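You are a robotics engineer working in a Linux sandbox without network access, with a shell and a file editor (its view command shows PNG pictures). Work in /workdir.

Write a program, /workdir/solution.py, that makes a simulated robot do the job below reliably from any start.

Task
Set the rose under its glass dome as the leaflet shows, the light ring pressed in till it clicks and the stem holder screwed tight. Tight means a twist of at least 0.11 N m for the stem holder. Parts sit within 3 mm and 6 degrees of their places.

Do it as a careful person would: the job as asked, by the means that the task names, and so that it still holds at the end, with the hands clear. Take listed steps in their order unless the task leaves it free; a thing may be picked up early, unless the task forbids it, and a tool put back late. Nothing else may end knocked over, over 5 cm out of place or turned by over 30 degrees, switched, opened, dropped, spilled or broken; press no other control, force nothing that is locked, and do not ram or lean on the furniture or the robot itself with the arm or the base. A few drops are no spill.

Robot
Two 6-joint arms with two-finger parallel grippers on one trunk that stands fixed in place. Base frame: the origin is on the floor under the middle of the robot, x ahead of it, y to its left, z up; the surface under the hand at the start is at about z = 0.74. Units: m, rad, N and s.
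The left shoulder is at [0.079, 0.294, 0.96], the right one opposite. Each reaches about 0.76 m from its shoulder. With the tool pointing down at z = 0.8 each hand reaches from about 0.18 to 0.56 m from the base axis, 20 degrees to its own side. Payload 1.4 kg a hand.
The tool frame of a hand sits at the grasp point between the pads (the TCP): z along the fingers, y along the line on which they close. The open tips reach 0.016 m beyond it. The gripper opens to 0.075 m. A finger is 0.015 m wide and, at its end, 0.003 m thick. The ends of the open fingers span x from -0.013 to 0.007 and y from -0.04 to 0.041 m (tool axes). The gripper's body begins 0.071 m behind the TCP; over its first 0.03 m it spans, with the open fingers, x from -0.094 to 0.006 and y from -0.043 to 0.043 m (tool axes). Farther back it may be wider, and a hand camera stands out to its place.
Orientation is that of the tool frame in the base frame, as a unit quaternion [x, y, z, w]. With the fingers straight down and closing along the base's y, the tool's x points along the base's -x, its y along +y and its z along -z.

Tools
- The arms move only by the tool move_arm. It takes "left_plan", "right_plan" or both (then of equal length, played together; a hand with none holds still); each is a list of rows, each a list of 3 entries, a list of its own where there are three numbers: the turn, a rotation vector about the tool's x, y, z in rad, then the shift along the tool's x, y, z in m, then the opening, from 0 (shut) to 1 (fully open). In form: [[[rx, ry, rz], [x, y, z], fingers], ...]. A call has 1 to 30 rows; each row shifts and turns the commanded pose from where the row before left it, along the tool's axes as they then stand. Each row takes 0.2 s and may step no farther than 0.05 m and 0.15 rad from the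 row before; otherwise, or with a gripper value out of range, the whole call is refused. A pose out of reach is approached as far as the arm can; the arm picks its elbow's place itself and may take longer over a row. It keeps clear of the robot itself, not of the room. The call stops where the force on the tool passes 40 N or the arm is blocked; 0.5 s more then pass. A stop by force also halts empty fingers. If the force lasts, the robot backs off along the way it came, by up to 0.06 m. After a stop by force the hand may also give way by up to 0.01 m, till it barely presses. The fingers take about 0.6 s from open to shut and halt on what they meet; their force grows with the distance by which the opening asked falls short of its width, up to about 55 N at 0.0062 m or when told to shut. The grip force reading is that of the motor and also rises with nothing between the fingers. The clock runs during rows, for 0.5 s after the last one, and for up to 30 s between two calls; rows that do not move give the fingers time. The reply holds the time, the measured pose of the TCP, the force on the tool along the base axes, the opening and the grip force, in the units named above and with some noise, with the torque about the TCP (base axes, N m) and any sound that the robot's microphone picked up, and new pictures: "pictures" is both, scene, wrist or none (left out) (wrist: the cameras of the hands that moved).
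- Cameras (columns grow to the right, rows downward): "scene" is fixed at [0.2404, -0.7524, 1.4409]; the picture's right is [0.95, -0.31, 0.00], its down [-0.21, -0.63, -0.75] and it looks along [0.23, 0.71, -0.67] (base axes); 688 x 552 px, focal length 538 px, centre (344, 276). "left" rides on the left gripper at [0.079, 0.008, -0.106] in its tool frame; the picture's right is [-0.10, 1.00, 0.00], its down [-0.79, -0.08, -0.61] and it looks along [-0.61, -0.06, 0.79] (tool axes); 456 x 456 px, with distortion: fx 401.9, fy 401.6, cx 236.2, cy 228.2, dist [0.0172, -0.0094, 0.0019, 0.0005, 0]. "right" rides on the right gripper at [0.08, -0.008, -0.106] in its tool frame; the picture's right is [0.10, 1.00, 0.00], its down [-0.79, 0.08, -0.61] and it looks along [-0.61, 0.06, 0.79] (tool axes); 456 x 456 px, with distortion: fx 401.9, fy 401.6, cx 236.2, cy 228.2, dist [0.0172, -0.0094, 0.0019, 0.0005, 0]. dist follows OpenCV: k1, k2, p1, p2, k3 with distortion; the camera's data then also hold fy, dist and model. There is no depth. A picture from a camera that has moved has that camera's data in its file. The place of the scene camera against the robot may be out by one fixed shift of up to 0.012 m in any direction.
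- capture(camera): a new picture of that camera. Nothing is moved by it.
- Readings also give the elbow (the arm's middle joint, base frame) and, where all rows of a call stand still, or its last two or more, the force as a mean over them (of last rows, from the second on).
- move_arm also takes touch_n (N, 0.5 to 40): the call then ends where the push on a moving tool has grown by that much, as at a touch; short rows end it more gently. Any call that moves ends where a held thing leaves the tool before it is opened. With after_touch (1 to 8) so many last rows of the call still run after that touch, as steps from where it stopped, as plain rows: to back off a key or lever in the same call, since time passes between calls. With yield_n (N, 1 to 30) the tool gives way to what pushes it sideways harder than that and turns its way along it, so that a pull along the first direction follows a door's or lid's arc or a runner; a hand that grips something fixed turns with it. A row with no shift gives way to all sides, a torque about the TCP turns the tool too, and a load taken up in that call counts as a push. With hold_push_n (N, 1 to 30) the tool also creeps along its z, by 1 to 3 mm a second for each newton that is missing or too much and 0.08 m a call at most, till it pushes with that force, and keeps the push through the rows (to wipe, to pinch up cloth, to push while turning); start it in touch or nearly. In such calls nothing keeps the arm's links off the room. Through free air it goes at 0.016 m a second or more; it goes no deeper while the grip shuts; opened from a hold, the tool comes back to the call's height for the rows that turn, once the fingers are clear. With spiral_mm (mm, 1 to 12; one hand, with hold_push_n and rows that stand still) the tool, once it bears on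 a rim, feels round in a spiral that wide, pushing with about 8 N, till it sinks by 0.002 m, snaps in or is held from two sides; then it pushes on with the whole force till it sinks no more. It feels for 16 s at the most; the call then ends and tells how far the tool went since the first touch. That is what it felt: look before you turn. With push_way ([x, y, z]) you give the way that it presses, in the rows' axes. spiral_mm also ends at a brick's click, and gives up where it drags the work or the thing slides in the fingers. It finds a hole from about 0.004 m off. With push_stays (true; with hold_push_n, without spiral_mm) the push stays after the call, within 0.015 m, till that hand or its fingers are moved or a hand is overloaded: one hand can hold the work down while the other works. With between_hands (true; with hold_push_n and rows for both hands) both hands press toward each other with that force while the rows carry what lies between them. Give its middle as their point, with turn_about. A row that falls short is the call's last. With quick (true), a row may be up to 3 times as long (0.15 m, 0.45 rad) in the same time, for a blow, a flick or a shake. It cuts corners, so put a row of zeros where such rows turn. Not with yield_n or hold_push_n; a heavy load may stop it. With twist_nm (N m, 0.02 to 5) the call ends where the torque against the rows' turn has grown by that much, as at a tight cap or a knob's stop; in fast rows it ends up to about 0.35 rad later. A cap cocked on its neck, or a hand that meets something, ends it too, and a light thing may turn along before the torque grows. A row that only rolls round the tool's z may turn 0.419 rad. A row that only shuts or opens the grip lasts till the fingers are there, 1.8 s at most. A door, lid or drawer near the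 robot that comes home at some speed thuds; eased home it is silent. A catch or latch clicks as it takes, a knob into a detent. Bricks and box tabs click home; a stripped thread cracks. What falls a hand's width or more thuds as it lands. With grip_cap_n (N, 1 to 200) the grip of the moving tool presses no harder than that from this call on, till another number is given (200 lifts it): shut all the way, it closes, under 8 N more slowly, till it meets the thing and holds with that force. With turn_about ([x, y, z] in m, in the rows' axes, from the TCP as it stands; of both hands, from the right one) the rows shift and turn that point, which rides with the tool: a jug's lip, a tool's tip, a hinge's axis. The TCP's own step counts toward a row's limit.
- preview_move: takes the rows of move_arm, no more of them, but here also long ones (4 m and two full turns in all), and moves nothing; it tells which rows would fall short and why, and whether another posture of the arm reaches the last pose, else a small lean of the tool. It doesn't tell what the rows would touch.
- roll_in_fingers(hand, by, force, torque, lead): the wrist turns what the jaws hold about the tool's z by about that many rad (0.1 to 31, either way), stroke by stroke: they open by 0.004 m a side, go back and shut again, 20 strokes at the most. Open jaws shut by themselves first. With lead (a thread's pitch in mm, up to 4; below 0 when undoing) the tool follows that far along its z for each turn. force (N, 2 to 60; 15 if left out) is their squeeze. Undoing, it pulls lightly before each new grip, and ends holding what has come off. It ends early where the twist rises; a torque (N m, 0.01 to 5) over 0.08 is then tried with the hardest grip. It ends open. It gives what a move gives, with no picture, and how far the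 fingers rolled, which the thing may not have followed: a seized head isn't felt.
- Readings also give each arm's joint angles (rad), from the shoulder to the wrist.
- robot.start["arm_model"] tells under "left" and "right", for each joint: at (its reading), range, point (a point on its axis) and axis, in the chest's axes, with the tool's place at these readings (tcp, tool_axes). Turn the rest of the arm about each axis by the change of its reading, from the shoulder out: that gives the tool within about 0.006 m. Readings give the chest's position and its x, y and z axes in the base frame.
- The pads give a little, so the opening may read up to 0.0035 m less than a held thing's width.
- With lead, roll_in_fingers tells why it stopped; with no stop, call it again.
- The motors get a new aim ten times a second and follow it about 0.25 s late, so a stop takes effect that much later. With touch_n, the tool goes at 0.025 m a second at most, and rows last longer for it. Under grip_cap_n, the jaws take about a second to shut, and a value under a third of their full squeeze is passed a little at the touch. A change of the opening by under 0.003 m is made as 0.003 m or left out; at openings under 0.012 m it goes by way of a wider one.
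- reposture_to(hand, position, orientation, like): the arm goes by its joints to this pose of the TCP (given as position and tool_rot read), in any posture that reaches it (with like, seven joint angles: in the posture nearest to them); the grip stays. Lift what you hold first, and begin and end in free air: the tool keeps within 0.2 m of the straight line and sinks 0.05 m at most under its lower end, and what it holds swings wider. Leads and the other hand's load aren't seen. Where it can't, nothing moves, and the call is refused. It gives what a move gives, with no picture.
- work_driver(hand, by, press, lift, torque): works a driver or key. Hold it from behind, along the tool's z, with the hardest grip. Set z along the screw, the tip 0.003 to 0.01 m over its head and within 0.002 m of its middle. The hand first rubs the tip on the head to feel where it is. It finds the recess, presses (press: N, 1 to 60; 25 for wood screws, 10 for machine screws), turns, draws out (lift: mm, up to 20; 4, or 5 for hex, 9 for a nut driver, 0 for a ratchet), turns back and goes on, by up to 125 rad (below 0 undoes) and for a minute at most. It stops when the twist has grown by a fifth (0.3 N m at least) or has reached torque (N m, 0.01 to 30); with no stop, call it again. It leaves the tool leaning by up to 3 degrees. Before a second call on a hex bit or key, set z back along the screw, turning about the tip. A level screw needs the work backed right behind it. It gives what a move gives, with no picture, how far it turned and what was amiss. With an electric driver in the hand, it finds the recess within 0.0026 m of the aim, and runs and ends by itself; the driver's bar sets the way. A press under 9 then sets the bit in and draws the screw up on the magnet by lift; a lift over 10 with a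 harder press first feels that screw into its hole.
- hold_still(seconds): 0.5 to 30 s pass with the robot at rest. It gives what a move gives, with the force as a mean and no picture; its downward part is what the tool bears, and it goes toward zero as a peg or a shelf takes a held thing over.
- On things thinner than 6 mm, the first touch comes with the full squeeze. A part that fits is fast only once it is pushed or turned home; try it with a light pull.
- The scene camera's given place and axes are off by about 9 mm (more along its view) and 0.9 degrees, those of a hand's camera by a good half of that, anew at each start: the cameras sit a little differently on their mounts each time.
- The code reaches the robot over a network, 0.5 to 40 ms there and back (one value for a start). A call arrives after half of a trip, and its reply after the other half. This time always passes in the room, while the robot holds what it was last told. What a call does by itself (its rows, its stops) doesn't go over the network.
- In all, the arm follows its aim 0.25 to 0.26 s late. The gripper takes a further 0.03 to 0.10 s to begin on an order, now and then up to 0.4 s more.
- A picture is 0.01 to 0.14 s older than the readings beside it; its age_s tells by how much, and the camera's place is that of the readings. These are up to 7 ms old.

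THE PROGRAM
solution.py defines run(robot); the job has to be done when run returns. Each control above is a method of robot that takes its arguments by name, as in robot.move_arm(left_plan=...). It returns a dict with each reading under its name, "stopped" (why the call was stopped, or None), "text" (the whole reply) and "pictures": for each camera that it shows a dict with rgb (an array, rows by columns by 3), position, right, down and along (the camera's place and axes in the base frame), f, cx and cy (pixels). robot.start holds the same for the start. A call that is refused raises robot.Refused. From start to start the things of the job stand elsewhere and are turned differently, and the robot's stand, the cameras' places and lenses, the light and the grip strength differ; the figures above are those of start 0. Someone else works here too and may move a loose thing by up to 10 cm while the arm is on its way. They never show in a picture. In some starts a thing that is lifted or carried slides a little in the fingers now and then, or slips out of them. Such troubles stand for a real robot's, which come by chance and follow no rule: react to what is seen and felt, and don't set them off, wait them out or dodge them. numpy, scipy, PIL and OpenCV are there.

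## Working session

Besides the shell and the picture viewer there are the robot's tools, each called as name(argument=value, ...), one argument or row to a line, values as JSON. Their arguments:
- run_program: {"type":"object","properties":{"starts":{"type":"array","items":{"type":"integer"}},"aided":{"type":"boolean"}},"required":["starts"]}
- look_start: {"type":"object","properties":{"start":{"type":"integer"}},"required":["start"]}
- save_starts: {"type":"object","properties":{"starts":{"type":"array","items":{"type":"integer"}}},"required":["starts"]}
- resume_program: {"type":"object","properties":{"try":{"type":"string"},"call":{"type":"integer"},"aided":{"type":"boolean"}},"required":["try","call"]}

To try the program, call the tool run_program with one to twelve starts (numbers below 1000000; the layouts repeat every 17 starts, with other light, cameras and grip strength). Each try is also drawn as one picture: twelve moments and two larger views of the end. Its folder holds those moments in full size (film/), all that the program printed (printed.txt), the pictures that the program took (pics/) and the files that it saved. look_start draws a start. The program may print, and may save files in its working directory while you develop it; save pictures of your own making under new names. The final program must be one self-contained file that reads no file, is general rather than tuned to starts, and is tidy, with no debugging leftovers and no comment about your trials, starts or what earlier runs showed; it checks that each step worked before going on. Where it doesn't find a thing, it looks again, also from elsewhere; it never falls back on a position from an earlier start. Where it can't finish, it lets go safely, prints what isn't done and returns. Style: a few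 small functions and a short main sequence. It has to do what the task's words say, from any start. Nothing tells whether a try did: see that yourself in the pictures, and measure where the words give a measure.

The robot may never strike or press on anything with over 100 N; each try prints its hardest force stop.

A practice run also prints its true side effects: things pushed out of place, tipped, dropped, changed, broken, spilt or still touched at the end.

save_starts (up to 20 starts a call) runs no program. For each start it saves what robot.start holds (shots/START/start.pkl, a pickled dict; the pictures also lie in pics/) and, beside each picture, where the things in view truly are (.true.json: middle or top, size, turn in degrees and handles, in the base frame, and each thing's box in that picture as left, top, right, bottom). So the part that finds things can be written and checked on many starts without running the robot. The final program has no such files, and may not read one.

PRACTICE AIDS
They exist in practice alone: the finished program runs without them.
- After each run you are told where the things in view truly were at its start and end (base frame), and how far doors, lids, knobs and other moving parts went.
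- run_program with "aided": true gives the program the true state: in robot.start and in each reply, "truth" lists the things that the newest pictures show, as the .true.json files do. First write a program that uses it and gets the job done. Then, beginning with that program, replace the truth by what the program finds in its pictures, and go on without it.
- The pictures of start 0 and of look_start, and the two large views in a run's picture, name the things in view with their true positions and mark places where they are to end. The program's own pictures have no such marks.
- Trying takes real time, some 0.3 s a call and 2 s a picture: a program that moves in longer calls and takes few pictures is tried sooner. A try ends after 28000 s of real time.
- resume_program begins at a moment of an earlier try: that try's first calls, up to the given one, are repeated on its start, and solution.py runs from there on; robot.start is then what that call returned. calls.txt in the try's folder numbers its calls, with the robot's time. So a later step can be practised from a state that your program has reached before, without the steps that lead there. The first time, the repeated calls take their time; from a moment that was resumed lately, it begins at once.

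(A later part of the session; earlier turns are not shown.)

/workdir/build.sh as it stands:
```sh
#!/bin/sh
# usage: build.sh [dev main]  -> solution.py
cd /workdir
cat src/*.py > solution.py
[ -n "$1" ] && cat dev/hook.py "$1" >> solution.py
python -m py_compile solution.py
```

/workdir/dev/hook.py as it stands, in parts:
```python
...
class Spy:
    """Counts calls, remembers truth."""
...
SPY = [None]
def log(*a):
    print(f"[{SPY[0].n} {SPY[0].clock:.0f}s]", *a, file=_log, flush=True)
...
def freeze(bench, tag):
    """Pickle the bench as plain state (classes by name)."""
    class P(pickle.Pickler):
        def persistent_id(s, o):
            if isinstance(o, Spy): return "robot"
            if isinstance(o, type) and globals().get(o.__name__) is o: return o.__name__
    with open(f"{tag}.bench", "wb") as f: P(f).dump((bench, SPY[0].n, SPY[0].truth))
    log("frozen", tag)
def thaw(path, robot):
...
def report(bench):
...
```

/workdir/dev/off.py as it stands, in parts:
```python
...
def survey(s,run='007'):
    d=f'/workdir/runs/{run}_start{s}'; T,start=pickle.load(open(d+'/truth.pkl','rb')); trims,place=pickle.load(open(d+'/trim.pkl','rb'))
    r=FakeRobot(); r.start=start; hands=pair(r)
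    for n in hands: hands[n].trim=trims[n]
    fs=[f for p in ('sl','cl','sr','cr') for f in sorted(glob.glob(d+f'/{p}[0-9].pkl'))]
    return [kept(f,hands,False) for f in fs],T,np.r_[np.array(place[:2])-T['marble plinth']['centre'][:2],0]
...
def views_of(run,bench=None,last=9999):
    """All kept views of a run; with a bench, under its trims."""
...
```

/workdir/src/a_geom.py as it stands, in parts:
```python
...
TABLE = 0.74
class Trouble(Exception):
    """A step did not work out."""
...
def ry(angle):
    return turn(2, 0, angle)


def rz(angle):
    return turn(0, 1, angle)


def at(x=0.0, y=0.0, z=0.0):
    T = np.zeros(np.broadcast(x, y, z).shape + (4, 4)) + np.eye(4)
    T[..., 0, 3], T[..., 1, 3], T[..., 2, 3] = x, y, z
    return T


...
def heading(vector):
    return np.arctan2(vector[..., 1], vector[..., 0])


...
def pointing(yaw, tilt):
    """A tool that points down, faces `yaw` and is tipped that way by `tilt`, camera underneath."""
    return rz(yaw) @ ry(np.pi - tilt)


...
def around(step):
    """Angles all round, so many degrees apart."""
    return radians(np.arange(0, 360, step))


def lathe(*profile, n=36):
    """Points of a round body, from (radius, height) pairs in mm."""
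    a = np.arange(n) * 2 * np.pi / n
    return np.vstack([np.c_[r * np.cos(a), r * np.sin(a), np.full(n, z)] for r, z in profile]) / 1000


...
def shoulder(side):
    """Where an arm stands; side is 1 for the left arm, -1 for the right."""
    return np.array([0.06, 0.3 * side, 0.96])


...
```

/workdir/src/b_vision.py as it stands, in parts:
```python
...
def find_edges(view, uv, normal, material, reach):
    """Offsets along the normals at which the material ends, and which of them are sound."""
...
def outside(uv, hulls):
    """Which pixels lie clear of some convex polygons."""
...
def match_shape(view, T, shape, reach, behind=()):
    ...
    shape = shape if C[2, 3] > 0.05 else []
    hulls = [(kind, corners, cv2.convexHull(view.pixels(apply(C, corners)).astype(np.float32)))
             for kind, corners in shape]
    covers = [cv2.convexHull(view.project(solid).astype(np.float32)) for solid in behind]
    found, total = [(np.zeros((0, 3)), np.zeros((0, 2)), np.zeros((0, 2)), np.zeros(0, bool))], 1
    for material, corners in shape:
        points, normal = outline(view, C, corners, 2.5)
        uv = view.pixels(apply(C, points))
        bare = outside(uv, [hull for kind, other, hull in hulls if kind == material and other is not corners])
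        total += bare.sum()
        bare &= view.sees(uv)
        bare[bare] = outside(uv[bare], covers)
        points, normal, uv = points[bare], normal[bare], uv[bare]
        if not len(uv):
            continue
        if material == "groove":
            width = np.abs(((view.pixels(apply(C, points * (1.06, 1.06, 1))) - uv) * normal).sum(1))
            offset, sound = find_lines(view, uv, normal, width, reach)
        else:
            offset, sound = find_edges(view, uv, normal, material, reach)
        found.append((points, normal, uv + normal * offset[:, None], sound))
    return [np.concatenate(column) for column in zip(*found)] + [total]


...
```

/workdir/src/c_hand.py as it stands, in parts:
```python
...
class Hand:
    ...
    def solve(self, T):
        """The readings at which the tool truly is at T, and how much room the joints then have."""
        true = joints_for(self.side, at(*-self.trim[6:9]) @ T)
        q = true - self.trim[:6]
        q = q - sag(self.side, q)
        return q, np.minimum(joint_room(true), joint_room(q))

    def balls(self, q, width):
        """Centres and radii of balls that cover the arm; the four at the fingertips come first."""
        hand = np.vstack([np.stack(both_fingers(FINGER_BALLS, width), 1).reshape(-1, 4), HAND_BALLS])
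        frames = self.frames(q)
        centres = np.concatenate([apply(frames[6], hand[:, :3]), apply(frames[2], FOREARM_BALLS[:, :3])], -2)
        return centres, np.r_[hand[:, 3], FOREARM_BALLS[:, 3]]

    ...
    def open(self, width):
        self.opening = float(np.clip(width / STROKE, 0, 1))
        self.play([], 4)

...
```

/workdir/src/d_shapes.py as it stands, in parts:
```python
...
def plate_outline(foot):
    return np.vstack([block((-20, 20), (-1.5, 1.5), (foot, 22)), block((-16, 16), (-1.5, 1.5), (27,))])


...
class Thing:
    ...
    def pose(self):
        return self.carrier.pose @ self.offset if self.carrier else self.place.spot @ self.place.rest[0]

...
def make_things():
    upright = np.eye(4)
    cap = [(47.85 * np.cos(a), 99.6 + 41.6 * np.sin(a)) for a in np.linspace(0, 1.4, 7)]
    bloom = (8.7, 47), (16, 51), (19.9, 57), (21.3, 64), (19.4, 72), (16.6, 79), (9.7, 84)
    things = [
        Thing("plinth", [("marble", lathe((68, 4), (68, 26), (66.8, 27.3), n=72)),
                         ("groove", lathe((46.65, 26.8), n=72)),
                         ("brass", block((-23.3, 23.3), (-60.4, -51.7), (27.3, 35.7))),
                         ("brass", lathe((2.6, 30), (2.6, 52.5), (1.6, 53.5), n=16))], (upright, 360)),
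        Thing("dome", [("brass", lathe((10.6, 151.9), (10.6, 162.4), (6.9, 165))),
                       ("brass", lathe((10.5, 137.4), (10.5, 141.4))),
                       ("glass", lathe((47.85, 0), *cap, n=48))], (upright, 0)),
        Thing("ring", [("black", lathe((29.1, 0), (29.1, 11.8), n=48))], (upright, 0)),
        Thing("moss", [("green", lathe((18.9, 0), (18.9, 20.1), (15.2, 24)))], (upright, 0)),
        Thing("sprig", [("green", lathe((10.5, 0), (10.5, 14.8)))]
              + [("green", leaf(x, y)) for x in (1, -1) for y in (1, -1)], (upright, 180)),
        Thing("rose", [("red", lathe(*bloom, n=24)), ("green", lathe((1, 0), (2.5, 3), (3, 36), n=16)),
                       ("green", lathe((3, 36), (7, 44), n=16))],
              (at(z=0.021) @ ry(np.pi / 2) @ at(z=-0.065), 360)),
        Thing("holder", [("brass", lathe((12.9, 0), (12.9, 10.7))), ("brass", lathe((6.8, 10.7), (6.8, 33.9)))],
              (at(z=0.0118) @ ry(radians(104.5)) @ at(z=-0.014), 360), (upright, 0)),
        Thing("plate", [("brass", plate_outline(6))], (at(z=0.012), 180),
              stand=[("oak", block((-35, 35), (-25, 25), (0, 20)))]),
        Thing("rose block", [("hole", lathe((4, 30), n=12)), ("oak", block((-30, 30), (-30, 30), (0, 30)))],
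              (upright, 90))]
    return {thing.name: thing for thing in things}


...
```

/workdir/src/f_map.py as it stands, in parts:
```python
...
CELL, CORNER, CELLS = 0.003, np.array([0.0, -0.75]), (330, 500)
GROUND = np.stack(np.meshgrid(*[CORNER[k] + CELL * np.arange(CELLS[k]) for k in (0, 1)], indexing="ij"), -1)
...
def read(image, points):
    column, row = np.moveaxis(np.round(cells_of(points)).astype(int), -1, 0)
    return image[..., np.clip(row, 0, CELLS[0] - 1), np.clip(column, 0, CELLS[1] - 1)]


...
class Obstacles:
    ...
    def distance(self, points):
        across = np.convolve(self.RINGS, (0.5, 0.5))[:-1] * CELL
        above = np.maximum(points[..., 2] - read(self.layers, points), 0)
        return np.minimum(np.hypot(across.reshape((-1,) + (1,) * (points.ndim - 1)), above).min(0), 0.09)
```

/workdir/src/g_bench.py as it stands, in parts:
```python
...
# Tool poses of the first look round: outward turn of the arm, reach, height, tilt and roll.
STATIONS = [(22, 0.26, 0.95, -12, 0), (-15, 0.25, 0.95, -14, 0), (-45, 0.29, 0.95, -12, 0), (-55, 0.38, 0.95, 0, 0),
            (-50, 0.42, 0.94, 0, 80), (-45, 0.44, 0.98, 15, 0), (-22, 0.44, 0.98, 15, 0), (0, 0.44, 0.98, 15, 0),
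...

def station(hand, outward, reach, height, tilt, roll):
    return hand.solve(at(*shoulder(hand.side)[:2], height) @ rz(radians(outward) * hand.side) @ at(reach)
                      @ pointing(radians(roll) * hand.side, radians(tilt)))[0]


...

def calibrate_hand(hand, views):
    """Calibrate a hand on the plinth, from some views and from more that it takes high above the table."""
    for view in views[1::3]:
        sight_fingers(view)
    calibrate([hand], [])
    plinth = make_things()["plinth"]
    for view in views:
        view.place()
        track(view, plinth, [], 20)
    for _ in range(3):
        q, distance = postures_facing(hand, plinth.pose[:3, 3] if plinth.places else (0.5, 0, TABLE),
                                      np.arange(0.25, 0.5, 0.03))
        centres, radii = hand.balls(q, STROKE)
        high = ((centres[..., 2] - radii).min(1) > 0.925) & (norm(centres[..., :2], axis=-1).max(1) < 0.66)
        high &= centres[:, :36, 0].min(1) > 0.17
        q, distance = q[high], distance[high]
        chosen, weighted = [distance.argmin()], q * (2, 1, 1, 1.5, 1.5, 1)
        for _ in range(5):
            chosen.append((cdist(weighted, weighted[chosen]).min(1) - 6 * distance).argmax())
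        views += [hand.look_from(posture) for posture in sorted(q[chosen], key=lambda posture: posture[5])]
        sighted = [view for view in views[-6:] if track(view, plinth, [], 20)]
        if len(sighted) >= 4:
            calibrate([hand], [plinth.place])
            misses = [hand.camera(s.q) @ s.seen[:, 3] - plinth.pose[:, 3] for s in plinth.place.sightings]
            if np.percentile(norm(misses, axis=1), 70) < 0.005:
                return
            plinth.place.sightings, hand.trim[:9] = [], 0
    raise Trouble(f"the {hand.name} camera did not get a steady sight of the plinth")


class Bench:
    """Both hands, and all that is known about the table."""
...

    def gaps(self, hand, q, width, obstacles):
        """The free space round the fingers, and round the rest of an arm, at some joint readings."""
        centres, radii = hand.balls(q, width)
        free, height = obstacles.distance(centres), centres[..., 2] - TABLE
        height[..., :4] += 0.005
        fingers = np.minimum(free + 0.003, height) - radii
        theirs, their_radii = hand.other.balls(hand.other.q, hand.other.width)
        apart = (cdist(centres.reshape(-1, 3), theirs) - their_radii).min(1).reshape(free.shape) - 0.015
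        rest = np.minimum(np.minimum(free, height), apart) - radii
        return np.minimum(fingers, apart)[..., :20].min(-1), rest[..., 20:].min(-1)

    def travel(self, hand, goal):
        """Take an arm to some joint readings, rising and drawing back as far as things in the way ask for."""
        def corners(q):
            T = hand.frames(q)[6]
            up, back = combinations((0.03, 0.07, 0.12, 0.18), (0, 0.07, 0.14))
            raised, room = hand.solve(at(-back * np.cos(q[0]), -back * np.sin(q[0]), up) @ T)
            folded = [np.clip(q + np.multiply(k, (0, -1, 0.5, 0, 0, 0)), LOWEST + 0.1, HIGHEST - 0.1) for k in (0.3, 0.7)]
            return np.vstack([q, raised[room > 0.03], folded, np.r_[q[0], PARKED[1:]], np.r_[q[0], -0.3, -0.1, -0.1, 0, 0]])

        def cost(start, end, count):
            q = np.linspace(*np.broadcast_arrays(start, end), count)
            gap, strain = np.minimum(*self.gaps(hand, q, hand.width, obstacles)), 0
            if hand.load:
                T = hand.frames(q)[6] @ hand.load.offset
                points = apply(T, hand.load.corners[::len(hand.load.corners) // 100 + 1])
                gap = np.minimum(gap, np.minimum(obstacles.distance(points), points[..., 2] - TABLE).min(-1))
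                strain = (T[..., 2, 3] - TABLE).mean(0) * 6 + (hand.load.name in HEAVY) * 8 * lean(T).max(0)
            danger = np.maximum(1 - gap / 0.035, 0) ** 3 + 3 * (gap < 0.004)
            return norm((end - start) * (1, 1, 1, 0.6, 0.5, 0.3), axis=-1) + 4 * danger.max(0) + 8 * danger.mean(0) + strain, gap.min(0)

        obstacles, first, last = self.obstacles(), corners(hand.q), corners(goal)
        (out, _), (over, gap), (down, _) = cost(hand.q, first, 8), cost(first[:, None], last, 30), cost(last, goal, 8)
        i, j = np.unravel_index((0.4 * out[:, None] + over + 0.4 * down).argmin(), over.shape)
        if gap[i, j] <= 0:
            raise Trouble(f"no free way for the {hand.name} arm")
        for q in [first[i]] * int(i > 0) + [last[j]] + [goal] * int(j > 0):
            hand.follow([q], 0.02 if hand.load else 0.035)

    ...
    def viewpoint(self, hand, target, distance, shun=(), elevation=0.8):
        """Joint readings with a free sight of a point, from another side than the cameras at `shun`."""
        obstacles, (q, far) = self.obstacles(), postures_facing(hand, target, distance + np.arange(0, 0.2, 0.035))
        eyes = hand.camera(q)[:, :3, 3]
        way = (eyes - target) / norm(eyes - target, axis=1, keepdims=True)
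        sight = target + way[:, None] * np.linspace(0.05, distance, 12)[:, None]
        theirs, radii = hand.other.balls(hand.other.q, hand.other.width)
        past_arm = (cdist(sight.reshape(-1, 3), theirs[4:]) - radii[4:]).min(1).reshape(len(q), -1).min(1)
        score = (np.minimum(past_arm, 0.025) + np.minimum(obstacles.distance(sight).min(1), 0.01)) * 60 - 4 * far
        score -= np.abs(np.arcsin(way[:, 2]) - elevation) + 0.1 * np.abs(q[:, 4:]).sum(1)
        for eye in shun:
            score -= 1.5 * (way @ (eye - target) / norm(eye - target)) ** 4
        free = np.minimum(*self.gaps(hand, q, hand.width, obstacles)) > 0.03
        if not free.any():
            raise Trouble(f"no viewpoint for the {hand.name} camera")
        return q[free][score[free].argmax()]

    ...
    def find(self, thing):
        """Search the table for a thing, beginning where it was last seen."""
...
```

```bash
cd /workdir && python - <<'E'
p='/workdir/src/b_vision.py'; s=open(p).read()
s=s.replace('''        bare = outside(uv, [hull for kind, other, hull in hulls if kind == material and other is not corners])''','''        kin = ("red", "green") if material in ("red", "green") else (material,)
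        bare = outside(uv, [hull for kind, other, hull in hulls if kind in kin and other is not corners])''')
s=s.replace('''            offset, sound = find_edges(view, uv, normal, material, reach)
        found.append((points, normal, uv + normal * offset[:, None], sound))''','''            offset, sound = find_edges(view, uv, normal, material, reach + 3 * (material == "red"))
        found.append((points, normal * (0.35 if material == "red" else 1), uv + normal * offset[:, None], sound))''')
open(p,'w').write(s)
p='/workdir/src/d_shapes.py'; s=open(p).read()
s=s.replace('''lathe((3, 36), (7, 44), n=16)''','''lathe((3, 36), (7, 44), (10, 49), n=16)''')
s=s.replace("plate_outline(6)","plate_outline(8)")
open(p,'w').write(s)
p='/workdir/src/g_bench.py'; s=open(p).read()
a=s.index('STATIONS = ['); b=s.index('def station')
s=s[:a]+'''STATIONS = [(15, 0.25, 0.98, 5, 0), (15, 0.37, 0.98, 15, -35), (0, 0.44, 0.98, 15, -35), (-15, 0.44, 0.98, 15, -35),
            (0, 0.44, 0.98, 15, 35), (0, 0.37, 0.98, 5, 35), (-15, 0.25, 0.98, 15, 70), (-15, 0.25, 0.98, 5, 105),
            (-30, 0.37, 0.95, 15, 35), (-60, 0.25, 0.98, 15, 70), (0, 0.37, 0.98, 5, -105), (30, 0.25, 0.95, 5, -105)]


'''+s[b:]
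a=s.index('    def gaps('); b=s.index('    def travel(')
s=s[:a]+s[b:]
s=s.replace('''def calibrate_hand(''','''def gaps(hand, q, width, obstacles):
    """The free space round the fingers, and round the rest of an arm, at some joint readings."""
    centres, radii = hand.balls(q, width)
    free, height = obstacles.distance(centres), centres[..., 2] - TABLE
    free[..., :20] += 0.003
    height[..., :4] += 0.005
    gap = np.minimum(free, height) - radii
    return gap[..., :20].min(-1), gap[..., 20:].min(-1)


def gap_to_arm(hand, points, radii=0):
    """The free space between an arm as it stands and each of some sets of points or balls."""
    centres, own = hand.balls(hand.q, hand.width)
    return ((cdist(points.reshape(-1, 3), centres) - own).min(1).reshape(points.shape[:-1]) - radii).min(-1)


def least_gap(hand, q, obstacles):
    return np.minimum(np.minimum(*gaps(hand, q, hand.width, obstacles)),
                      gap_to_arm(hand.other, *hand.balls(q, hand.width)) - 0.015)


def calibrate_hand(''')
s=s.replace("gap, strain = np.minimum(*self.gaps(hand, q, hand.width, obstacles)), 0","gap, strain = least_gap(hand, q, obstacles), 0")
s=s.replace('''        theirs, radii = hand.other.balls(hand.other.q, hand.other.width)
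        past_arm = (cdist(sight.reshape(-1, 3), theirs[4:]) - radii[4:]).min(1).reshape(len(q), -1).min(1)
        score = (np.minimum(past_arm, 0.025) + np.minimum(obstacles.distance(sight).min(1), 0.01)) * 60 - 4 * far
''','''        score = 60 * (np.minimum(gap_to_arm(hand.other, sight), 0.025) + np.minimum(obstacles.distance(sight).min(1), 0.01)) - 4 * far
''')
s=s.replace("free = np.minimum(*self.gaps(hand, q, hand.width, obstacles)) > 0.03","free = least_gap(hand, q, obstacles) > 0.03")
s=s.replace("        high &= centres[:, :36, 0].min(1) > 0.17\n","        high &= (centres[:, :36, 0].min(1) > 0.17) & (q[:, 2] < 0.7)\n")
open(p,'w').write(s)
E
cat > src/h_plan.py <<'E'
# ---------------------------------------------------------------- choosing grips and ways

class Grip:
    """A tool pose on a part: the pads close on its axis at a height, from a yaw and with a tilt."""

    def __init__(self, height, width, opening, yaw, tilt, merit=1.0):
        self.pose = at(z=height / 1000) @ pointing(radians(yaw), radians(tilt)) @ at(-0.002, 0, -0.011)
        self.width, self.opening, self.merit = width / 1000, opening / 1000, merit


class Handling:
    """How a part is handled: the turn in degrees that leaves it the same, the squeeze, how far
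    above its seat it has to come, that seat on the plinth, and its grips."""

    def __init__(self, period, force, lift, seat, grips):
        self.turns, self.force, self.lift, self.seat, self.grips = rz(around(period)), force, lift, seat, grips


def easy(tilt, best=10):
    return 1 - abs(tilt - best) / 120


TILTS = (-15, 0, 15, 25, 35, 42, 47, 52)
HEAVY = ("plinth", "dome")
HANDLING = {
    "plinth": Handling(360, 55, 0.03, np.eye(4),
                       [Grip(44, 5, 30, yaw, tilt, easy(2 * tilt, 0)) for yaw in range(0, 360, 20) for tilt in (0, 15, 30, 42, 52)]),
    "ring": Handling(15, 15, 0.045, at(z=0.021), [Grip(11, 58, 75, 0, tilt, easy(tilt)) for tilt in TILTS]),
    "moss": Handling(15, 4, 0.045, at(z=0.021), [Grip(19, 38, 56, 0, tilt, easy(tilt)) for tilt in TILTS]),
    "holder": Handling(15, 30, 0.03, at(z=0.045),
                       [Grip(25, 13.5, 36, 0, tilt, 0.5 if tilt else 1) for tilt in (0, 30, -33, -40, 48, 55, 62, 70, 85, 105, 125, 140, 150)]),
    "sprig": Handling(180, 8, 0.045, at(z=0.056),
                      [Grip(13, 21, 42, yaw, tilt, easy(tilt) * (1 if min(yaw, 180 - yaw) < 25 else 0.5))
                       for yaw in range(0, 180, 20) for tilt in TILTS]),
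    "rose": Handling(15, 4, 0.04, at(z=0.058),
                     [Grip(62, 40, 66, 0, tilt, easy(tilt, 62)) for tilt in (-55, -45, 50, 56, 62, 68, 74, 90, 110, 130)]),
    "dome": Handling(15, 40, 0.14, at(z=0.025), [Grip(157, 21, 50, 0, tilt, easy(tilt, 40)) for tilt in (20, 30, 40, 50, 60, 70)]),
    "plate": Handling(360, 15, 0.03, at(0, -0.056, 0.028),
                      [Grip(19, 40, 54, 90, tilt) for tilt in (48, 54, 60)]
                      + [Grip(21, 3, 12, yaw, tilt, 0.5) for yaw in (0, 180) for tilt in (-36, -43)])}


def ease(hand, thing, poses, grip, obstacles):
    """How well a hand can hold a thing at and above some poses, for each of its turns: 0 to 1."""
    handling = HANDLING[thing.name]
    tools = poses[..., None, :, :] @ handling.turns @ grip.pose
    score = 1.0 * (np.abs(tools[..., 2, 1]) < 0.1)
    for height in (0, handling.lift):
        q, room = hand.solve(at(z=height) @ tools[score > 0])
        marks = np.clip((room - 0.02) / 0.3, 0, 1) * (1 - 0.12 * np.abs(q[:, 4:]).sum(1))
        fingers, rest = gaps(hand, q[marks > 0], grip.opening, obstacles)
        marks[marks > 0] *= np.clip(fingers / 0.008, 0, 1) ** 0.7 * np.clip((rest - 0.002) / 0.025, 0, 1) ** 0.7
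        score[score > 0] = np.minimum(score[score > 0], marks)
    return score


def free_spots(bench, thing, step):
    """Spots on the table where a thing fits, and how roomy they are: 0 to 1."""
    bare = (bench.obstacles(thing).layers[0] == 0) & (bench.top > 0)
    spare = cv2.distanceTransform(bare.astype(np.uint8), cv2.DIST_L2, 5)[::step, ::step] * CELL - thing.radius
    spots = GROUND[::step, ::step]
    reach = np.minimum(*[norm(spots - shoulder(side)[:2], axis=-1) for side in (1, -1)])
    good = (spare > 0.008) & (reach < 0.58) & (np.abs(spots[..., 1]) < 0.45)
    return at(*spots[good].T, TABLE), np.minimum(spare[good] / 0.03, 1)


def stopovers(bench, thing):
    """Where a thing can be put down on its way: the pose it is let go in, the one it ends in, and their merit."""
    spots, merit = free_spots(bench, thing, 9)
    best = np.argsort(0.5 * norm(spots[:, :2, 3] - (0.38, 0), axis=1) - merit)[:80:2]
    let_go, ends, merits = [], [], []
    for rest, period in thing.rests:
        tipped = thing.name == "holder" and not period
        for yaw in radians(np.arange(0, 360 if tipped else max(period, 1), 30)):
            ends.append(spots[best] @ rz(yaw) @ rest)
            let_go.append(ends[-1] @ at(z=0.0034) @ ry(0.26) if tipped else ends[-1])
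            merits.append(merit[best])
    return np.concatenate(let_go), np.concatenate(ends), np.concatenate(merits)


def plan(bench, thing, goals):
    """The next move of a thing towards any of some poses, by way of the table if need be.

    Gives the hand, the grip, the poses at which the thing is taken and let go, and whether that is a goal.
    """
    handling, obstacles = HANDLING[thing.name], bench.obstacles(thing)
    if thing.carrier in bench.hands:
        options, taking = [(thing.carrier, thing.grip)], np.ones((1, 1))
    else:
        options = [(hand, grip) for hand in bench.hands for grip in handling.grips]
        taking = np.array([grip.merit * ease(hand, thing, thing.pose, grip, obstacles) for hand, grip in options])

    def table_of(poses):
        return np.array([ease(hand, thing, poses, grip, obstacles).max(-1) for hand, grip in options])

    def seating(options):
        return np.array([ease(hand, thing, goals, grip, obstacles).max(-1) * (thing.name != "holder" or grip.merit == 1)
                         for hand, grip in options])

    targets, worth = goals, seating(options)
    if (taking.max(1) * worth.max(1)).max() < 0.06 and not thing.stand:
        let_go, ends, merit = stopovers(bench, thing)
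        everyone = [(hand, grip) for hand in bench.hands for grip in handling.grips]
        putting = np.array([ease(hand, thing, let_go, grip, obstacles).max(-1) for hand, grip in everyone]) * merit
        picking = np.array([ease(hand, thing, ends, grip, obstacles).max(-1) * grip.merit for hand, grip in everyone])
        onward = last = seating(everyone).max(1)
        for _ in range(2):
            value = putting * 0.15 * (picking * onward[:, None]).max(0)
            onward = np.maximum(last, value.max(1))
        targets, worth = np.concatenate([goals, let_go]), np.c_[worth, value[[everyone.index(o) for o in options]]]
    total = taking.max(1)[:, None] * worth
    if not total.any():
        raise Trouble(f"no way to move the {thing.name}")
    k, target = np.unravel_index(total.argmax(), total.shape)
    hand, grip = options[k]
    landing = targets[target] @ handling.turns[ease(hand, thing, targets[target], grip, obstacles).argmax()]
    return hand, grip, thing.pose @ handling.turns[taking[k].argmax()], landing, target < len(goals)


ORDER = ["ring", "moss", "holder", "sprig", "rose", "dome", "plate"]


def choose_site(bench):
    """Poses for the plinth at which the hands can best fit all the parts, the nearer the better."""
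    plinth, (spots, merit) = bench.plinth, free_spots(bench, bench.plinth, 5)
    spots, merit = np.concatenate([[at(*plinth.pose[:3, 3])], spots]), np.r_[1, merit]
    merit *= np.exp(-3 * norm(spots[:, :3, 3] - plinth.pose[:3, 3], axis=1))
    yaws = heading(plinth.pose[:3, 0]) + around(15)
    score = merit[:, None] * (0.85 + 0.15 * np.cos(around(15)))
    for name in ("holder", "plate", "dome", "rose", "ring", "moss"):
        best = np.argsort(-score.max(1))[:400 if name == "holder" else 60]
        spots, score, part, handling = spots[best], score[best], bench.things[name], HANDLING[name]
        obstacles = bench.obstacles(plinth, *[bench.things[other] for other in ORDER[:ORDER.index(name) + 1]])
        seats = spots[:, None] @ rz(yaws if name == "plate" else yaws[:1]) @ handling.seat
        marks = 0
        for hand in bench.hands:
            for grip in handling.grips[:1 if name == "holder" else None]:
                taking = grip.merit * ease(hand, part, part.pose, grip, obstacles).max()
                if name == "holder":
                    marks = np.maximum(marks, ease(hand, part, seats, grip, obstacles).mean(-1) ** 1.5)
                elif taking or name != "plate":
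                    marks = np.maximum(marks, max(taking, 0.08 * (name != "plate")) * ease(hand, part, seats, grip, obstacles).max(-1))
        score = score * marks
    if not score.any():
        raise Trouble("no room for the plinth within reach")
    k, yaw = np.nonzero(score > 0.85 * score.max())
    return spots[k] @ rz(yaws[yaw]), score.max()


E
cat > dev/exp4.py <<'E'
def run(robot):
    robot = SPY[0] = Spy(robot); bench = Bench(robot); t0 = time.process_time()
    try:
        bench.survey(); report(bench)
        for th in bench.things.values():
            if not th.known: bench.find(th); report(bench)
        freeze(bench, "survey")
    except Trouble as e: log("TROUBLE", e)
    except Exception: log(traceback.format_exc())
E
./build.sh dev/exp4.py
```

```text
(no output)
```

run_program(
  starts=[0,1,2,3,4,5,6,7,8,9,10,11],
  aided=true,
)

```text
start 0: the program ran to its end; ended at 171 s after 79 calls; force stops 0; side effects: none; picture: runs/010_start0/film.png
truly, at the start (base frame, m): marble plinth middle [0.549, 0.172, 0.767], turned -1.0 degrees; moss cushion middle [0.33, 0.075, 0.752], turned -122.0 degrees; leaf sprig middle [0.703, 0.024, 0.747], turned 29.0 degrees; rose head middle [0.373, -0.41, 0.761], turned 39.0 degrees; glass dome middle [0.55, -0.227, 0.822], turned -82.0 degrees; name plate middle [0.489, -0.361, 0.765], turned -55.0 degrees; light ring middle [0.354, -0.076, 0.746], turned 141.0 degrees; stem holder middle [0.429, 0.016, 0.751], turned 149.0 degrees; rose block middle [0.4, -0.195, 0.755], turned -90.0 degrees; plate block middle [0.489, -0.361, 0.75], turned -55.0 degrees
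truly, at the end (base frame, m): marble plinth middle [0.549, 0.172, 0.767], turned -1.0 degrees; moss cushion middle [0.33, 0.075, 0.752], turned -122.0 degrees; leaf sprig middle [0.703, 0.024, 0.747], turned 29.0 degrees; rose head middle [0.373, -0.41, 0.761], turned 39.0 degrees; glass dome middle [0.55, -0.227, 0.822], turned -82.0 degrees; name plate middle [0.489, -0.361, 0.765], turned -55.0 degrees; light ring middle [0.354, -0.076, 0.746], turned 141.0 degrees; stem holder middle [0.429, 0.016, 0.751], turned 149.0 degrees; rose block middle [0.4, -0.195, 0.755], turned -90.0 degrees; leaflet middle [0.786, -0.27, 0.873], turned -97.0 degrees; plate block middle [0.489, -0.361, 0.75], turned -55.0 degrees

start 1: the program ran to its end; ended at 267 s after 106 calls; force stops 0; side effects: none; picture: runs/010_start1/film.png
truly, at the start (base frame, m): marble plinth middle [0.369, -0.117, 0.767], turned 165.0 degrees; moss cushion middle [0.549, -0.124, 0.752], turned -170.0 degrees; leaf sprig middle [0.574, -0.048, 0.747], turned -25.0 degrees; rose head middle [0.622, -0.276, 0.761], turned 80.0 degrees; glass dome middle [0.509, -0.284, 0.822], turned -85.0 degrees; name plate middle [0.514, -0.418, 0.765], turned -91.0 degrees; light ring middle [0.351, 0.072, 0.746], turned 137.0 degrees; stem holder middle [0.447, 0.038, 0.751], turned -113.0 degrees; rose block middle [0.4, -0.245, 0.755], turned -90.0 degrees; plate block middle [0.514, -0.418, 0.75], turned -91.0 degrees; onion head middle [0.505, -0.55, 0.77], turned -90.0 degrees; copper boiler middle [0.39, -0.595, 0.786], turned -90.0 degrees
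truly, at the end (base frame, m): marble plinth middle [0.369, -0.117, 0.767], turned 165.0 degrees; moss cushion middle [0.549, -0.124, 0.752], turned -170.0 degrees; leaf sprig middle [0.574, -0.048, 0.747], turned -25.0 degrees; rose head middle [0.622, -0.276, 0.761], turned 80.0 degrees; glass dome middle [0.509, -0.284, 0.822], turned -85.0 degrees; name plate middle [0.514, -0.418, 0.765], turned -91.0 degrees; light ring middle [0.351, 0.072, 0.746], turned 137.0 degrees; stem holder middle [0.447, 0.038, 0.751], turned -113.0 degrees; plate block middle [0.514, -0.418, 0.75], turned -91.0 degrees; onion head middle [0.505, -0.55, 0.77], turned -90.0 degrees; rose block middle [0.4, -0.245, 0.755], turned -90.0 degrees; copper boiler middle [0.39, -0.595, 0.786], turned -90.0 degrees; petal column middle [0.5, -0.65, 0.768], turned -90.0 degrees; leaflet middle [0.814, -0.212, 0.873], turned -92.0 degrees; ribbon reel middle [0.89, -0.635, 0.754], turned -50.0 degrees

start 2: the program ran to its end; ended at 170 s after 79 calls; force stops 0; side effects: none; picture: runs/010_start2/film.png
truly, at the start (base frame, m): marble plinth middle [0.475, -0.01, 0.767], turned -169.0 degrees; moss cushion middle [0.576, 0.12, 0.752], turned 46.0 degrees; leaf sprig middle [0.321, -0.043, 0.747], turned 179.0 degrees; rose head middle [0.257, -0.131, 0.761], turned -137.0 degrees; glass dome middle [0.493, -0.265, 0.822], turned -68.0 degrees; name plate middle [0.282, -0.292, 0.765], turned -80.0 degrees; light ring middle [0.348, 0.132, 0.746], turned 41.0 degrees; stem holder middle [0.588, 0.192, 0.751], turned -32.0 degrees; rose block middle [0.35, -0.195, 0.755], turned -90.0 degrees; plate block middle [0.282, -0.292, 0.75], turned -80.0 degrees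; onion head middle [0.455, -0.5, 0.77], turned -90.0 degrees; leaflet middle [0.678, -0.19, 0.873], turned -93.0 degrees; copper boiler middle [0.34, -0.545, 0.786], turned -90.0 degrees; petal column middle [0.45, -0.6, 0.768], turned -90.0 degrees
truly, at the end (base frame, m): marble plinth middle [0.475, -0.01, 0.767], turned -169.0 degrees; moss cushion middle [0.576, 0.12, 0.752], turned 46.0 degrees; leaf sprig middle [0.321, -0.043, 0.747], turned 179.0 degrees; rose head middle [0.257, -0.131, 0.761], turned -137.0 degrees; glass dome middle [0.493, -0.265, 0.822], turned -68.0 degrees; name plate middle [0.282, -0.292, 0.765], turned -80.0 degrees; light ring middle [0.348, 0.132, 0.746], turned 41.0 degrees; stem holder middle [0.588, 0.192, 0.751], turned -32.0 degrees; leaflet middle [0.678, -0.19, 0.873], turned -93.0 degrees; rose block middle [0.35, -0.195, 0.755], turned -90.0 degrees; plate block middle [0.282, -0.292, 0.75], turned -80.0 degrees; ribbon reel middle [0.83, 0.155, 0.754], turned -90.0 degrees

start 3: the program ran to its end; ended at 178 s after 81 calls; force stops 0; side effects: none; picture: runs/010_start3/film.png
truly, at the start (base frame, m): marble plinth middle [0.495, 0.104, 0.767], turned 143.0 degrees; moss cushion middle [0.638, 0.248, 0.752], turned -58.0 degrees; leaf sprig middle [0.503, 0.287, 0.747], turned -142.0 degrees; rose head middle [0.304, -0.126, 0.761], turned 91.0 degrees; glass dome middle [0.52, -0.247, 0.822], turned 80.0 degrees; name plate middle [0.524, -0.123, 0.765], turned -67.0 degrees; light ring middle [0.387, 0.262, 0.746], turned 91.0 degrees; stem holder middle [0.713, 0.231, 0.751], turned -67.0 degrees; rose block middle [0.4, -0.045, 0.755], turned -90.0 degrees; plate block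 middle [0.524, -0.123, 0.75], turned -67.0 degrees
truly, at the end (base frame, m): marble plinth middle [0.495, 0.104, 0.767], turned 143.0 degrees; moss cushion middle [0.638, 0.248, 0.752], turned -58.0 degrees; leaf sprig middle [0.503, 0.287, 0.747], turned -142.0 degrees; rose head middle [0.304, -0.126, 0.761], turned 91.0 degrees; glass dome middle [0.52, -0.247, 0.822], turned 80.0 degrees; name plate middle [0.524, -0.123, 0.765], turned -67.0 degrees; light ring middle [0.387, 0.262, 0.746], turned 91.0 degrees; stem holder middle [0.713, 0.231, 0.751], turned -67.0 degrees; rose block middle [0.4, -0.045, 0.755], turned -90.0 degrees; plate block middle [0.524, -0.123, 0.75], turned -67.0 degrees; leaflet middle [0.774, -0.109, 0.873], turned -78.0 degrees

start 4: the program ran to its end; ended at 178 s after 79 calls; force stops 0; side effects: none; picture: runs/010_start4/film.png
truly, at the start (base frame, m): marble plinth middle [0.497, 0.023, 0.767], turned -89.0 degrees; moss cushion middle [0.267, 0.04, 0.752], turned -88.0 degrees; leaf sprig middle [0.369, 0.083, 0.747], turned -55.0 degrees; rose head middle [0.341, 0.198, 0.761], turned 80.0 degrees; glass dome middle [0.53, -0.14, 0.822], turned 85.0 degrees; name plate middle [0.351, -0.202, 0.765], turned -67.0 degrees; light ring middle [0.635, 0.196, 0.746], turned -49.0 degrees; stem holder middle [0.456, 0.182, 0.751], turned -148.0 degrees; rose block middle [0.35, -0.095, 0.755], turned -90.0 degrees; plate block middle [0.351, -0.202, 0.75], turned -67.0 degrees; onion head middle [0.455, -0.4, 0.77], turned -90.0 degrees; copper boiler middle [0.34, -0.445, 0.786], turned -90.0 degrees; leaflet middle [0.733, -0.117, 0.873], turned -89.0 degrees
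truly, at the end (base frame, m): marble plinth middle [0.497, 0.023, 0.767], turned -89.0 degrees; moss cushion middle [0.267, 0.04, 0.752], turned -88.0 degrees; leaf sprig middle [0.369, 0.083, 0.747], turned -55.0 degrees; rose head middle [0.341, 0.198, 0.761], turned 80.0 degrees; glass dome middle [0.53, -0.14, 0.822], turned 85.0 degrees; name plate middle [0.351, -0.202, 0.765], turned -67.0 degrees; light ring middle [0.635, 0.196, 0.746], turned -49.0 degrees; stem holder middle [0.456, 0.182, 0.751], turned -148.0 degrees; rose block middle [0.35, -0.095, 0.755], turned -90.0 degrees; plate block middle [0.351, -0.202, 0.75], turned -67.0 degrees; leaflet middle [0.733, -0.117, 0.873], turned -89.0 degrees; onion head middle [0.455, -0.4, 0.77], turned -90.0 degrees

start 5: the program ran to its end; ended at 427 s after 162 calls; force stops 0; side effects: none; picture: runs/010_start5/film.png
truly, at the start (base frame, m): marble plinth middle [0.471, -0.032, 0.767], turned -175.0 degrees; moss cushion middle [0.499, 0.167, 0.752], turned 12.0 degrees; leaf sprig middle [0.362, 0.098, 0.747], turned -111.0 degrees; rose head middle [0.258, -0.305, 0.761], turned 22.0 degrees; glass dome middle [0.475, -0.189, 0.822], turned -128.0 degrees; name plate middle [0.407, -0.352, 0.765], turned -79.0 degrees; light ring middle [0.607, 0.144, 0.746], turned -107.0 degrees; stem holder middle [0.356, -0.067, 0.751], turned 20.0 degrees; rose block middle [0.3, -0.195, 0.755], turned -90.0 degrees; plate block middle [0.407, -0.352, 0.75], turned -79.0 degrees; leaflet middle [0.692, -0.135, 0.873], turned -94.0 degrees
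truly, at the end (base frame, m): marble plinth middle [0.471, -0.032, 0.767], turned -175.0 degrees; moss cushion middle [0.499, 0.167, 0.752], turned 12.0 degrees; leaf sprig middle [0.362, 0.098, 0.747], turned -111.0 degrees; rose head middle [0.258, -0.305, 0.761], turned 22.0 degrees; glass dome middle [0.475, -0.189, 0.822], turned -128.0 degrees; name plate middle [0.407, -0.352, 0.765], turned -79.0 degrees; light ring middle [0.607, 0.144, 0.746], turned -107.0 degrees; stem holder middle [0.356, -0.067, 0.751], turned 20.0 degrees; rose block middle [0.3, -0.195, 0.755], turned -90.0 degrees; plate block middle [0.407, -0.352, 0.75], turned -79.0 degrees; copper boiler middle [0.29, -0.545, 0.786], turned -90.0 degrees; onion head middle [0.405, -0.5, 0.77], turned -90.0 degrees

start 6: the program ran to its end; ended at 206 s after 93 calls; force stops 0; side effects: none; picture: runs/010_start6/film.png
truly, at the start (base frame, m): marble plinth middle [0.39, 0.2, 0.767], turned -16.0 degrees; moss cushion middle [0.53, 0.358, 0.752], turned -129.0 degrees; leaf sprig middle [0.555, 0.268, 0.747], turned -159.0 degrees; rose head middle [0.603, 0.064, 0.761], turned 39.0 degrees; glass dome middle [0.585, -0.171, 0.822], turned 98.0 degrees; name plate middle [0.37, -0.165, 0.765], turned -69.0 degrees; light ring middle [0.604, 0.172, 0.746], turned 49.0 degrees; stem holder middle [0.414, 0.377, 0.751], turned -8.0 degrees; copper boiler middle [0.39, -0.395, 0.786], turned -90.0 degrees; stove sleeve middle [0.37, -0.515, 0.762], turned -90.0 degrees; petal column middle [0.5, -0.45, 0.768], turned -90.0 degrees; onion head middle [0.505, -0.35, 0.77], turned -90.0 degrees; plate block middle [0.37, -0.165, 0.75], turned -69.0 degrees; slate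 base middle [0.495, -0.645, 0.754], turned -90.0 degrees
truly, at the end (base frame, m): marble plinth middle [0.39, 0.2, 0.767], turned -16.0 degrees; moss cushion middle [0.53, 0.358, 0.752], turned -129.0 degrees; leaf sprig middle [0.555, 0.268, 0.747], turned -159.0 degrees; rose head middle [0.603, 0.064, 0.761], turned 39.0 degrees; glass dome middle [0.585, -0.171, 0.822], turned 98.0 degrees; name plate middle [0.37, -0.165, 0.765], turned -69.0 degrees; light ring middle [0.604, 0.172, 0.746], turned 49.0 degrees; stem holder middle [0.414, 0.377, 0.751], turned -8.0 degrees; rose block middle [0.4, -0.045, 0.755], turned -90.0 degrees; plate block middle [0.37, -0.165, 0.75], turned -69.0 degrees

start 7: the program ran to its end; ended at 173 s after 80 calls; force stops 0; side effects: none; picture: runs/010_start7/film.png
truly, at the start (base frame, m): marble plinth middle [0.573, -0.128, 0.767], turned 43.0 degrees; moss cushion middle [0.416, -0.051, 0.752], turned 149.0 degrees; leaf sprig middle [0.439, 0.132, 0.747], turned 131.0 degrees; rose head middle [0.318, -0.107, 0.761], turned 28.0 degrees; glass dome middle [0.58, -0.307, 0.822], turned -129.0 degrees; name plate middle [0.388, -0.363, 0.765], turned -123.0 degrees; light ring middle [0.531, 0.037, 0.746], turned 63.0 degrees; stem holder middle [0.404, -0.142, 0.751], turned 24.0 degrees; rose block middle [0.4, -0.245, 0.755], turned -90.0 degrees; plate block middle [0.388, -0.363, 0.75], turned -123.0 degrees; copper boiler middle [0.39, -0.595, 0.786], turned -90.0 degrees
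truly, at the end (base frame, m): marble plinth middle [0.573, -0.128, 0.767], turned 43.0 degrees; moss cushion middle [0.416, -0.051, 0.752], turned 149.0 degrees; leaf sprig middle [0.439, 0.132, 0.747], turned 131.0 degrees; rose head middle [0.318, -0.107, 0.761], turned 28.0 degrees; glass dome middle [0.58, -0.307, 0.822], turned -129.0 degrees; name plate middle [0.388, -0.363, 0.765], turned -123.0 degrees; light ring middle [0.531, 0.037, 0.746], turned 63.0 degrees; stem holder middle [0.404, -0.142, 0.751], turned 24.0 degrees; rose block middle [0.4, -0.245, 0.755], turned -90.0 degrees; leaflet middle [0.812, -0.211, 0.873], turned -98.0 degrees; plate block middle [0.388, -0.363, 0.75], turned -123.0 degrees; onion head middle [0.505, -0.55, 0.77], turned -90.0 degrees

start 8: the program ran to its end; ended at 172 s after 79 calls; force stops 0; side effects: none; picture: runs/010_start8/film.png
truly, at the start (base frame, m): marble plinth middle [0.52, 0.233, 0.767], turned 121.0 degrees; moss cushion middle [0.468, 0.358, 0.752], turned 93.0 degrees; leaf sprig middle [0.305, 0.234, 0.747], turned 69.0 degrees; rose head middle [0.328, 0.092, 0.761], turned 58.0 degrees; glass dome middle [0.673, 0.091, 0.822], turned -150.0 degrees; name plate middle [0.579, 0.009, 0.765], turned -48.0 degrees; light ring middle [0.378, 0.165, 0.746], turned -95.0 degrees; stem holder middle [0.404, 0.443, 0.751], turned -88.0 degrees; rose block middle [0.456, 0.039, 0.755], turned -45.0 degrees; plate block middle [0.579, 0.009, 0.75], turned -48.0 degrees
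truly, at the end (base frame, m): marble plinth middle [0.52, 0.233, 0.767], turned 121.0 degrees; moss cushion middle [0.468, 0.358, 0.752], turned 93.0 degrees; leaf sprig middle [0.305, 0.234, 0.747], turned 69.0 degrees; rose head middle [0.328, 0.092, 0.761], turned 58.0 degrees; glass dome middle [0.673, 0.091, 0.822], turned -150.0 degrees; name plate middle [0.579, 0.009, 0.765], turned -48.0 degrees; light ring middle [0.378, 0.165, 0.746], turned -95.0 degrees; stem holder middle [0.404, 0.443, 0.751], turned -88.0 degrees; rose block middle [0.456, 0.039, 0.755], turned -45.0 degrees; plate block middle [0.579, 0.009, 0.75], turned -48.0 degrees; leaflet middle [0.749, 0.328, 0.873], turned -43.0 degrees

start 9: the program ran to its end; ended at 177 s after 79 calls; force stops 0; side effects: none; picture: runs/010_start9/film.png
truly, at the start (base frame, m): marble plinth middle [0.481, 0.042, 0.767], turned 60.0 degrees; moss cushion middle [0.657, -0.014, 0.752], turned -132.0 degrees; leaf sprig middle [0.344, 0.189, 0.747], turned -49.0 degrees; rose head middle [0.522, -0.173, 0.761], turned 177.0 degrees; glass dome middle [0.535, -0.306, 0.822], turned -18.0 degrees; name plate middle [0.413, -0.3, 0.765], turned -108.0 degrees; light ring middle [0.606, -0.126, 0.746], turned 77.0 degrees; stem holder middle [0.339, -0.038, 0.751], turned -102.0 degrees; rose block middle [0.4, -0.195, 0.755], turned -90.0 degrees; plate block middle [0.413, -0.3, 0.75], turned -108.0 degrees
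truly, at the end (base frame, m): marble plinth middle [0.481, 0.042, 0.767], turned 60.0 degrees; moss cushion middle [0.657, -0.014, 0.752], turned -132.0 degrees; leaf sprig middle [0.344, 0.189, 0.747], turned -49.0 degrees; rose head middle [0.522, -0.173, 0.761], turned 177.0 degrees; glass dome middle [0.535, -0.306, 0.822], turned -18.0 degrees; name plate middle [0.413, -0.3, 0.765], turned -108.0 degrees; light ring middle [0.606, -0.126, 0.746], turned 77.0 degrees; stem holder middle [0.339, -0.038, 0.751], turned -102.0 degrees; rose block middle [0.4, -0.195, 0.755], turned -90.0 degrees; plate block middle [0.413, -0.3, 0.75], turned -108.0 degrees; leaflet middle [0.844, -0.117, 0.873], turned -92.0 degrees

start 10: the program ran to its end; ended at 218 s after 92 calls; force stops 0; side effects: none; picture: runs/010_start10/film.png
truly, at the start (base frame, m): marble plinth middle [0.68, 0.09, 0.767], turned 91.0 degrees; moss cushion middle [0.56, 0.171, 0.752], turned 116.0 degrees; leaf sprig middle [0.455, 0.224, 0.747], turned 136.0 degrees; rose head middle [0.458, -0.023, 0.761], turned -17.0 degrees; glass dome middle [0.402, 0.112, 0.822], turned -43.0 degrees; name plate middle [0.582, -0.04, 0.765], turned -62.0 degrees; light ring middle [0.353, 0.209, 0.746], turned 153.0 degrees; stem holder middle [0.39, 0.424, 0.751], turned -72.0 degrees; rose block middle [0.527, 0.039, 0.755], turned -45.0 degrees; plate block middle [0.582, -0.04, 0.75], turned -62.0 degrees
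truly, at the end (base frame, m): marble plinth middle [0.68, 0.09, 0.767], turned 91.0 degrees; moss cushion middle [0.56, 0.171, 0.752], turned 116.0 degrees; leaf sprig middle [0.455, 0.224, 0.747], turned 136.0 degrees; rose head middle [0.458, -0.023, 0.761], turned -17.0 degrees; glass dome middle [0.402, 0.112, 0.822], turned -43.0 degrees; name plate middle [0.582, -0.04, 0.765], turned -62.0 degrees; light ring middle [0.353, 0.209, 0.746], turned 153.0 degrees; stem holder middle [0.39, 0.424, 0.751], turned -72.0 degrees; rose block middle [0.527, 0.039, 0.755], turned -45.0 degrees; plate block middle [0.582, -0.04, 0.75], turned -62.0 degrees

start 11: the program ran to its end; ended at 188 s after 81 calls; force stops 0; side effects: none; picture: runs/010_start11/film.png
truly, at the start (base frame, m): marble plinth middle [0.518, 0.183, 0.767], turned 69.0 degrees; moss cushion middle [0.315, 0.273, 0.752], turned 23.0 degrees; leaf sprig middle [0.666, 0.275, 0.747], turned -157.0 degrees; rose head middle [0.259, 0.194, 0.761], turned -110.0 degrees; glass dome middle [0.481, -0.126, 0.822], turned -133.0 degrees; name plate middle [0.296, -0.086, 0.765], turned -67.0 degrees; light ring middle [0.382, 0.134, 0.746], turned -86.0 degrees; stem holder middle [0.393, 0.32, 0.751], turned 104.0 degrees; plate block middle [0.296, -0.086, 0.75], turned -67.0 degrees; rose block middle [0.35, 0.005, 0.755], turned -90.0 degrees
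truly, at the end (base frame, m): marble plinth middle [0.518, 0.183, 0.767], turned 69.0 degrees; moss cushion middle [0.315, 0.273, 0.752], turned 23.0 degrees; leaf sprig middle [0.666, 0.275, 0.747], turned -157.0 degrees; rose head middle [0.259, 0.194, 0.761], turned -110.0 degrees; glass dome middle [0.481, -0.126, 0.822], turned -133.0 degrees; name plate middle [0.296, -0.086, 0.765], turned -67.0 degrees; light ring middle [0.382, 0.134, 0.746], turned -86.0 degrees; rose block middle [0.35, 0.005, 0.755], turned -90.0 degrees; plate block middle [0.296, -0.086, 0.75], turned -67.0 degrees; leaflet middle [0.727, -0.031, 0.873], turned -89.0 degrees
```

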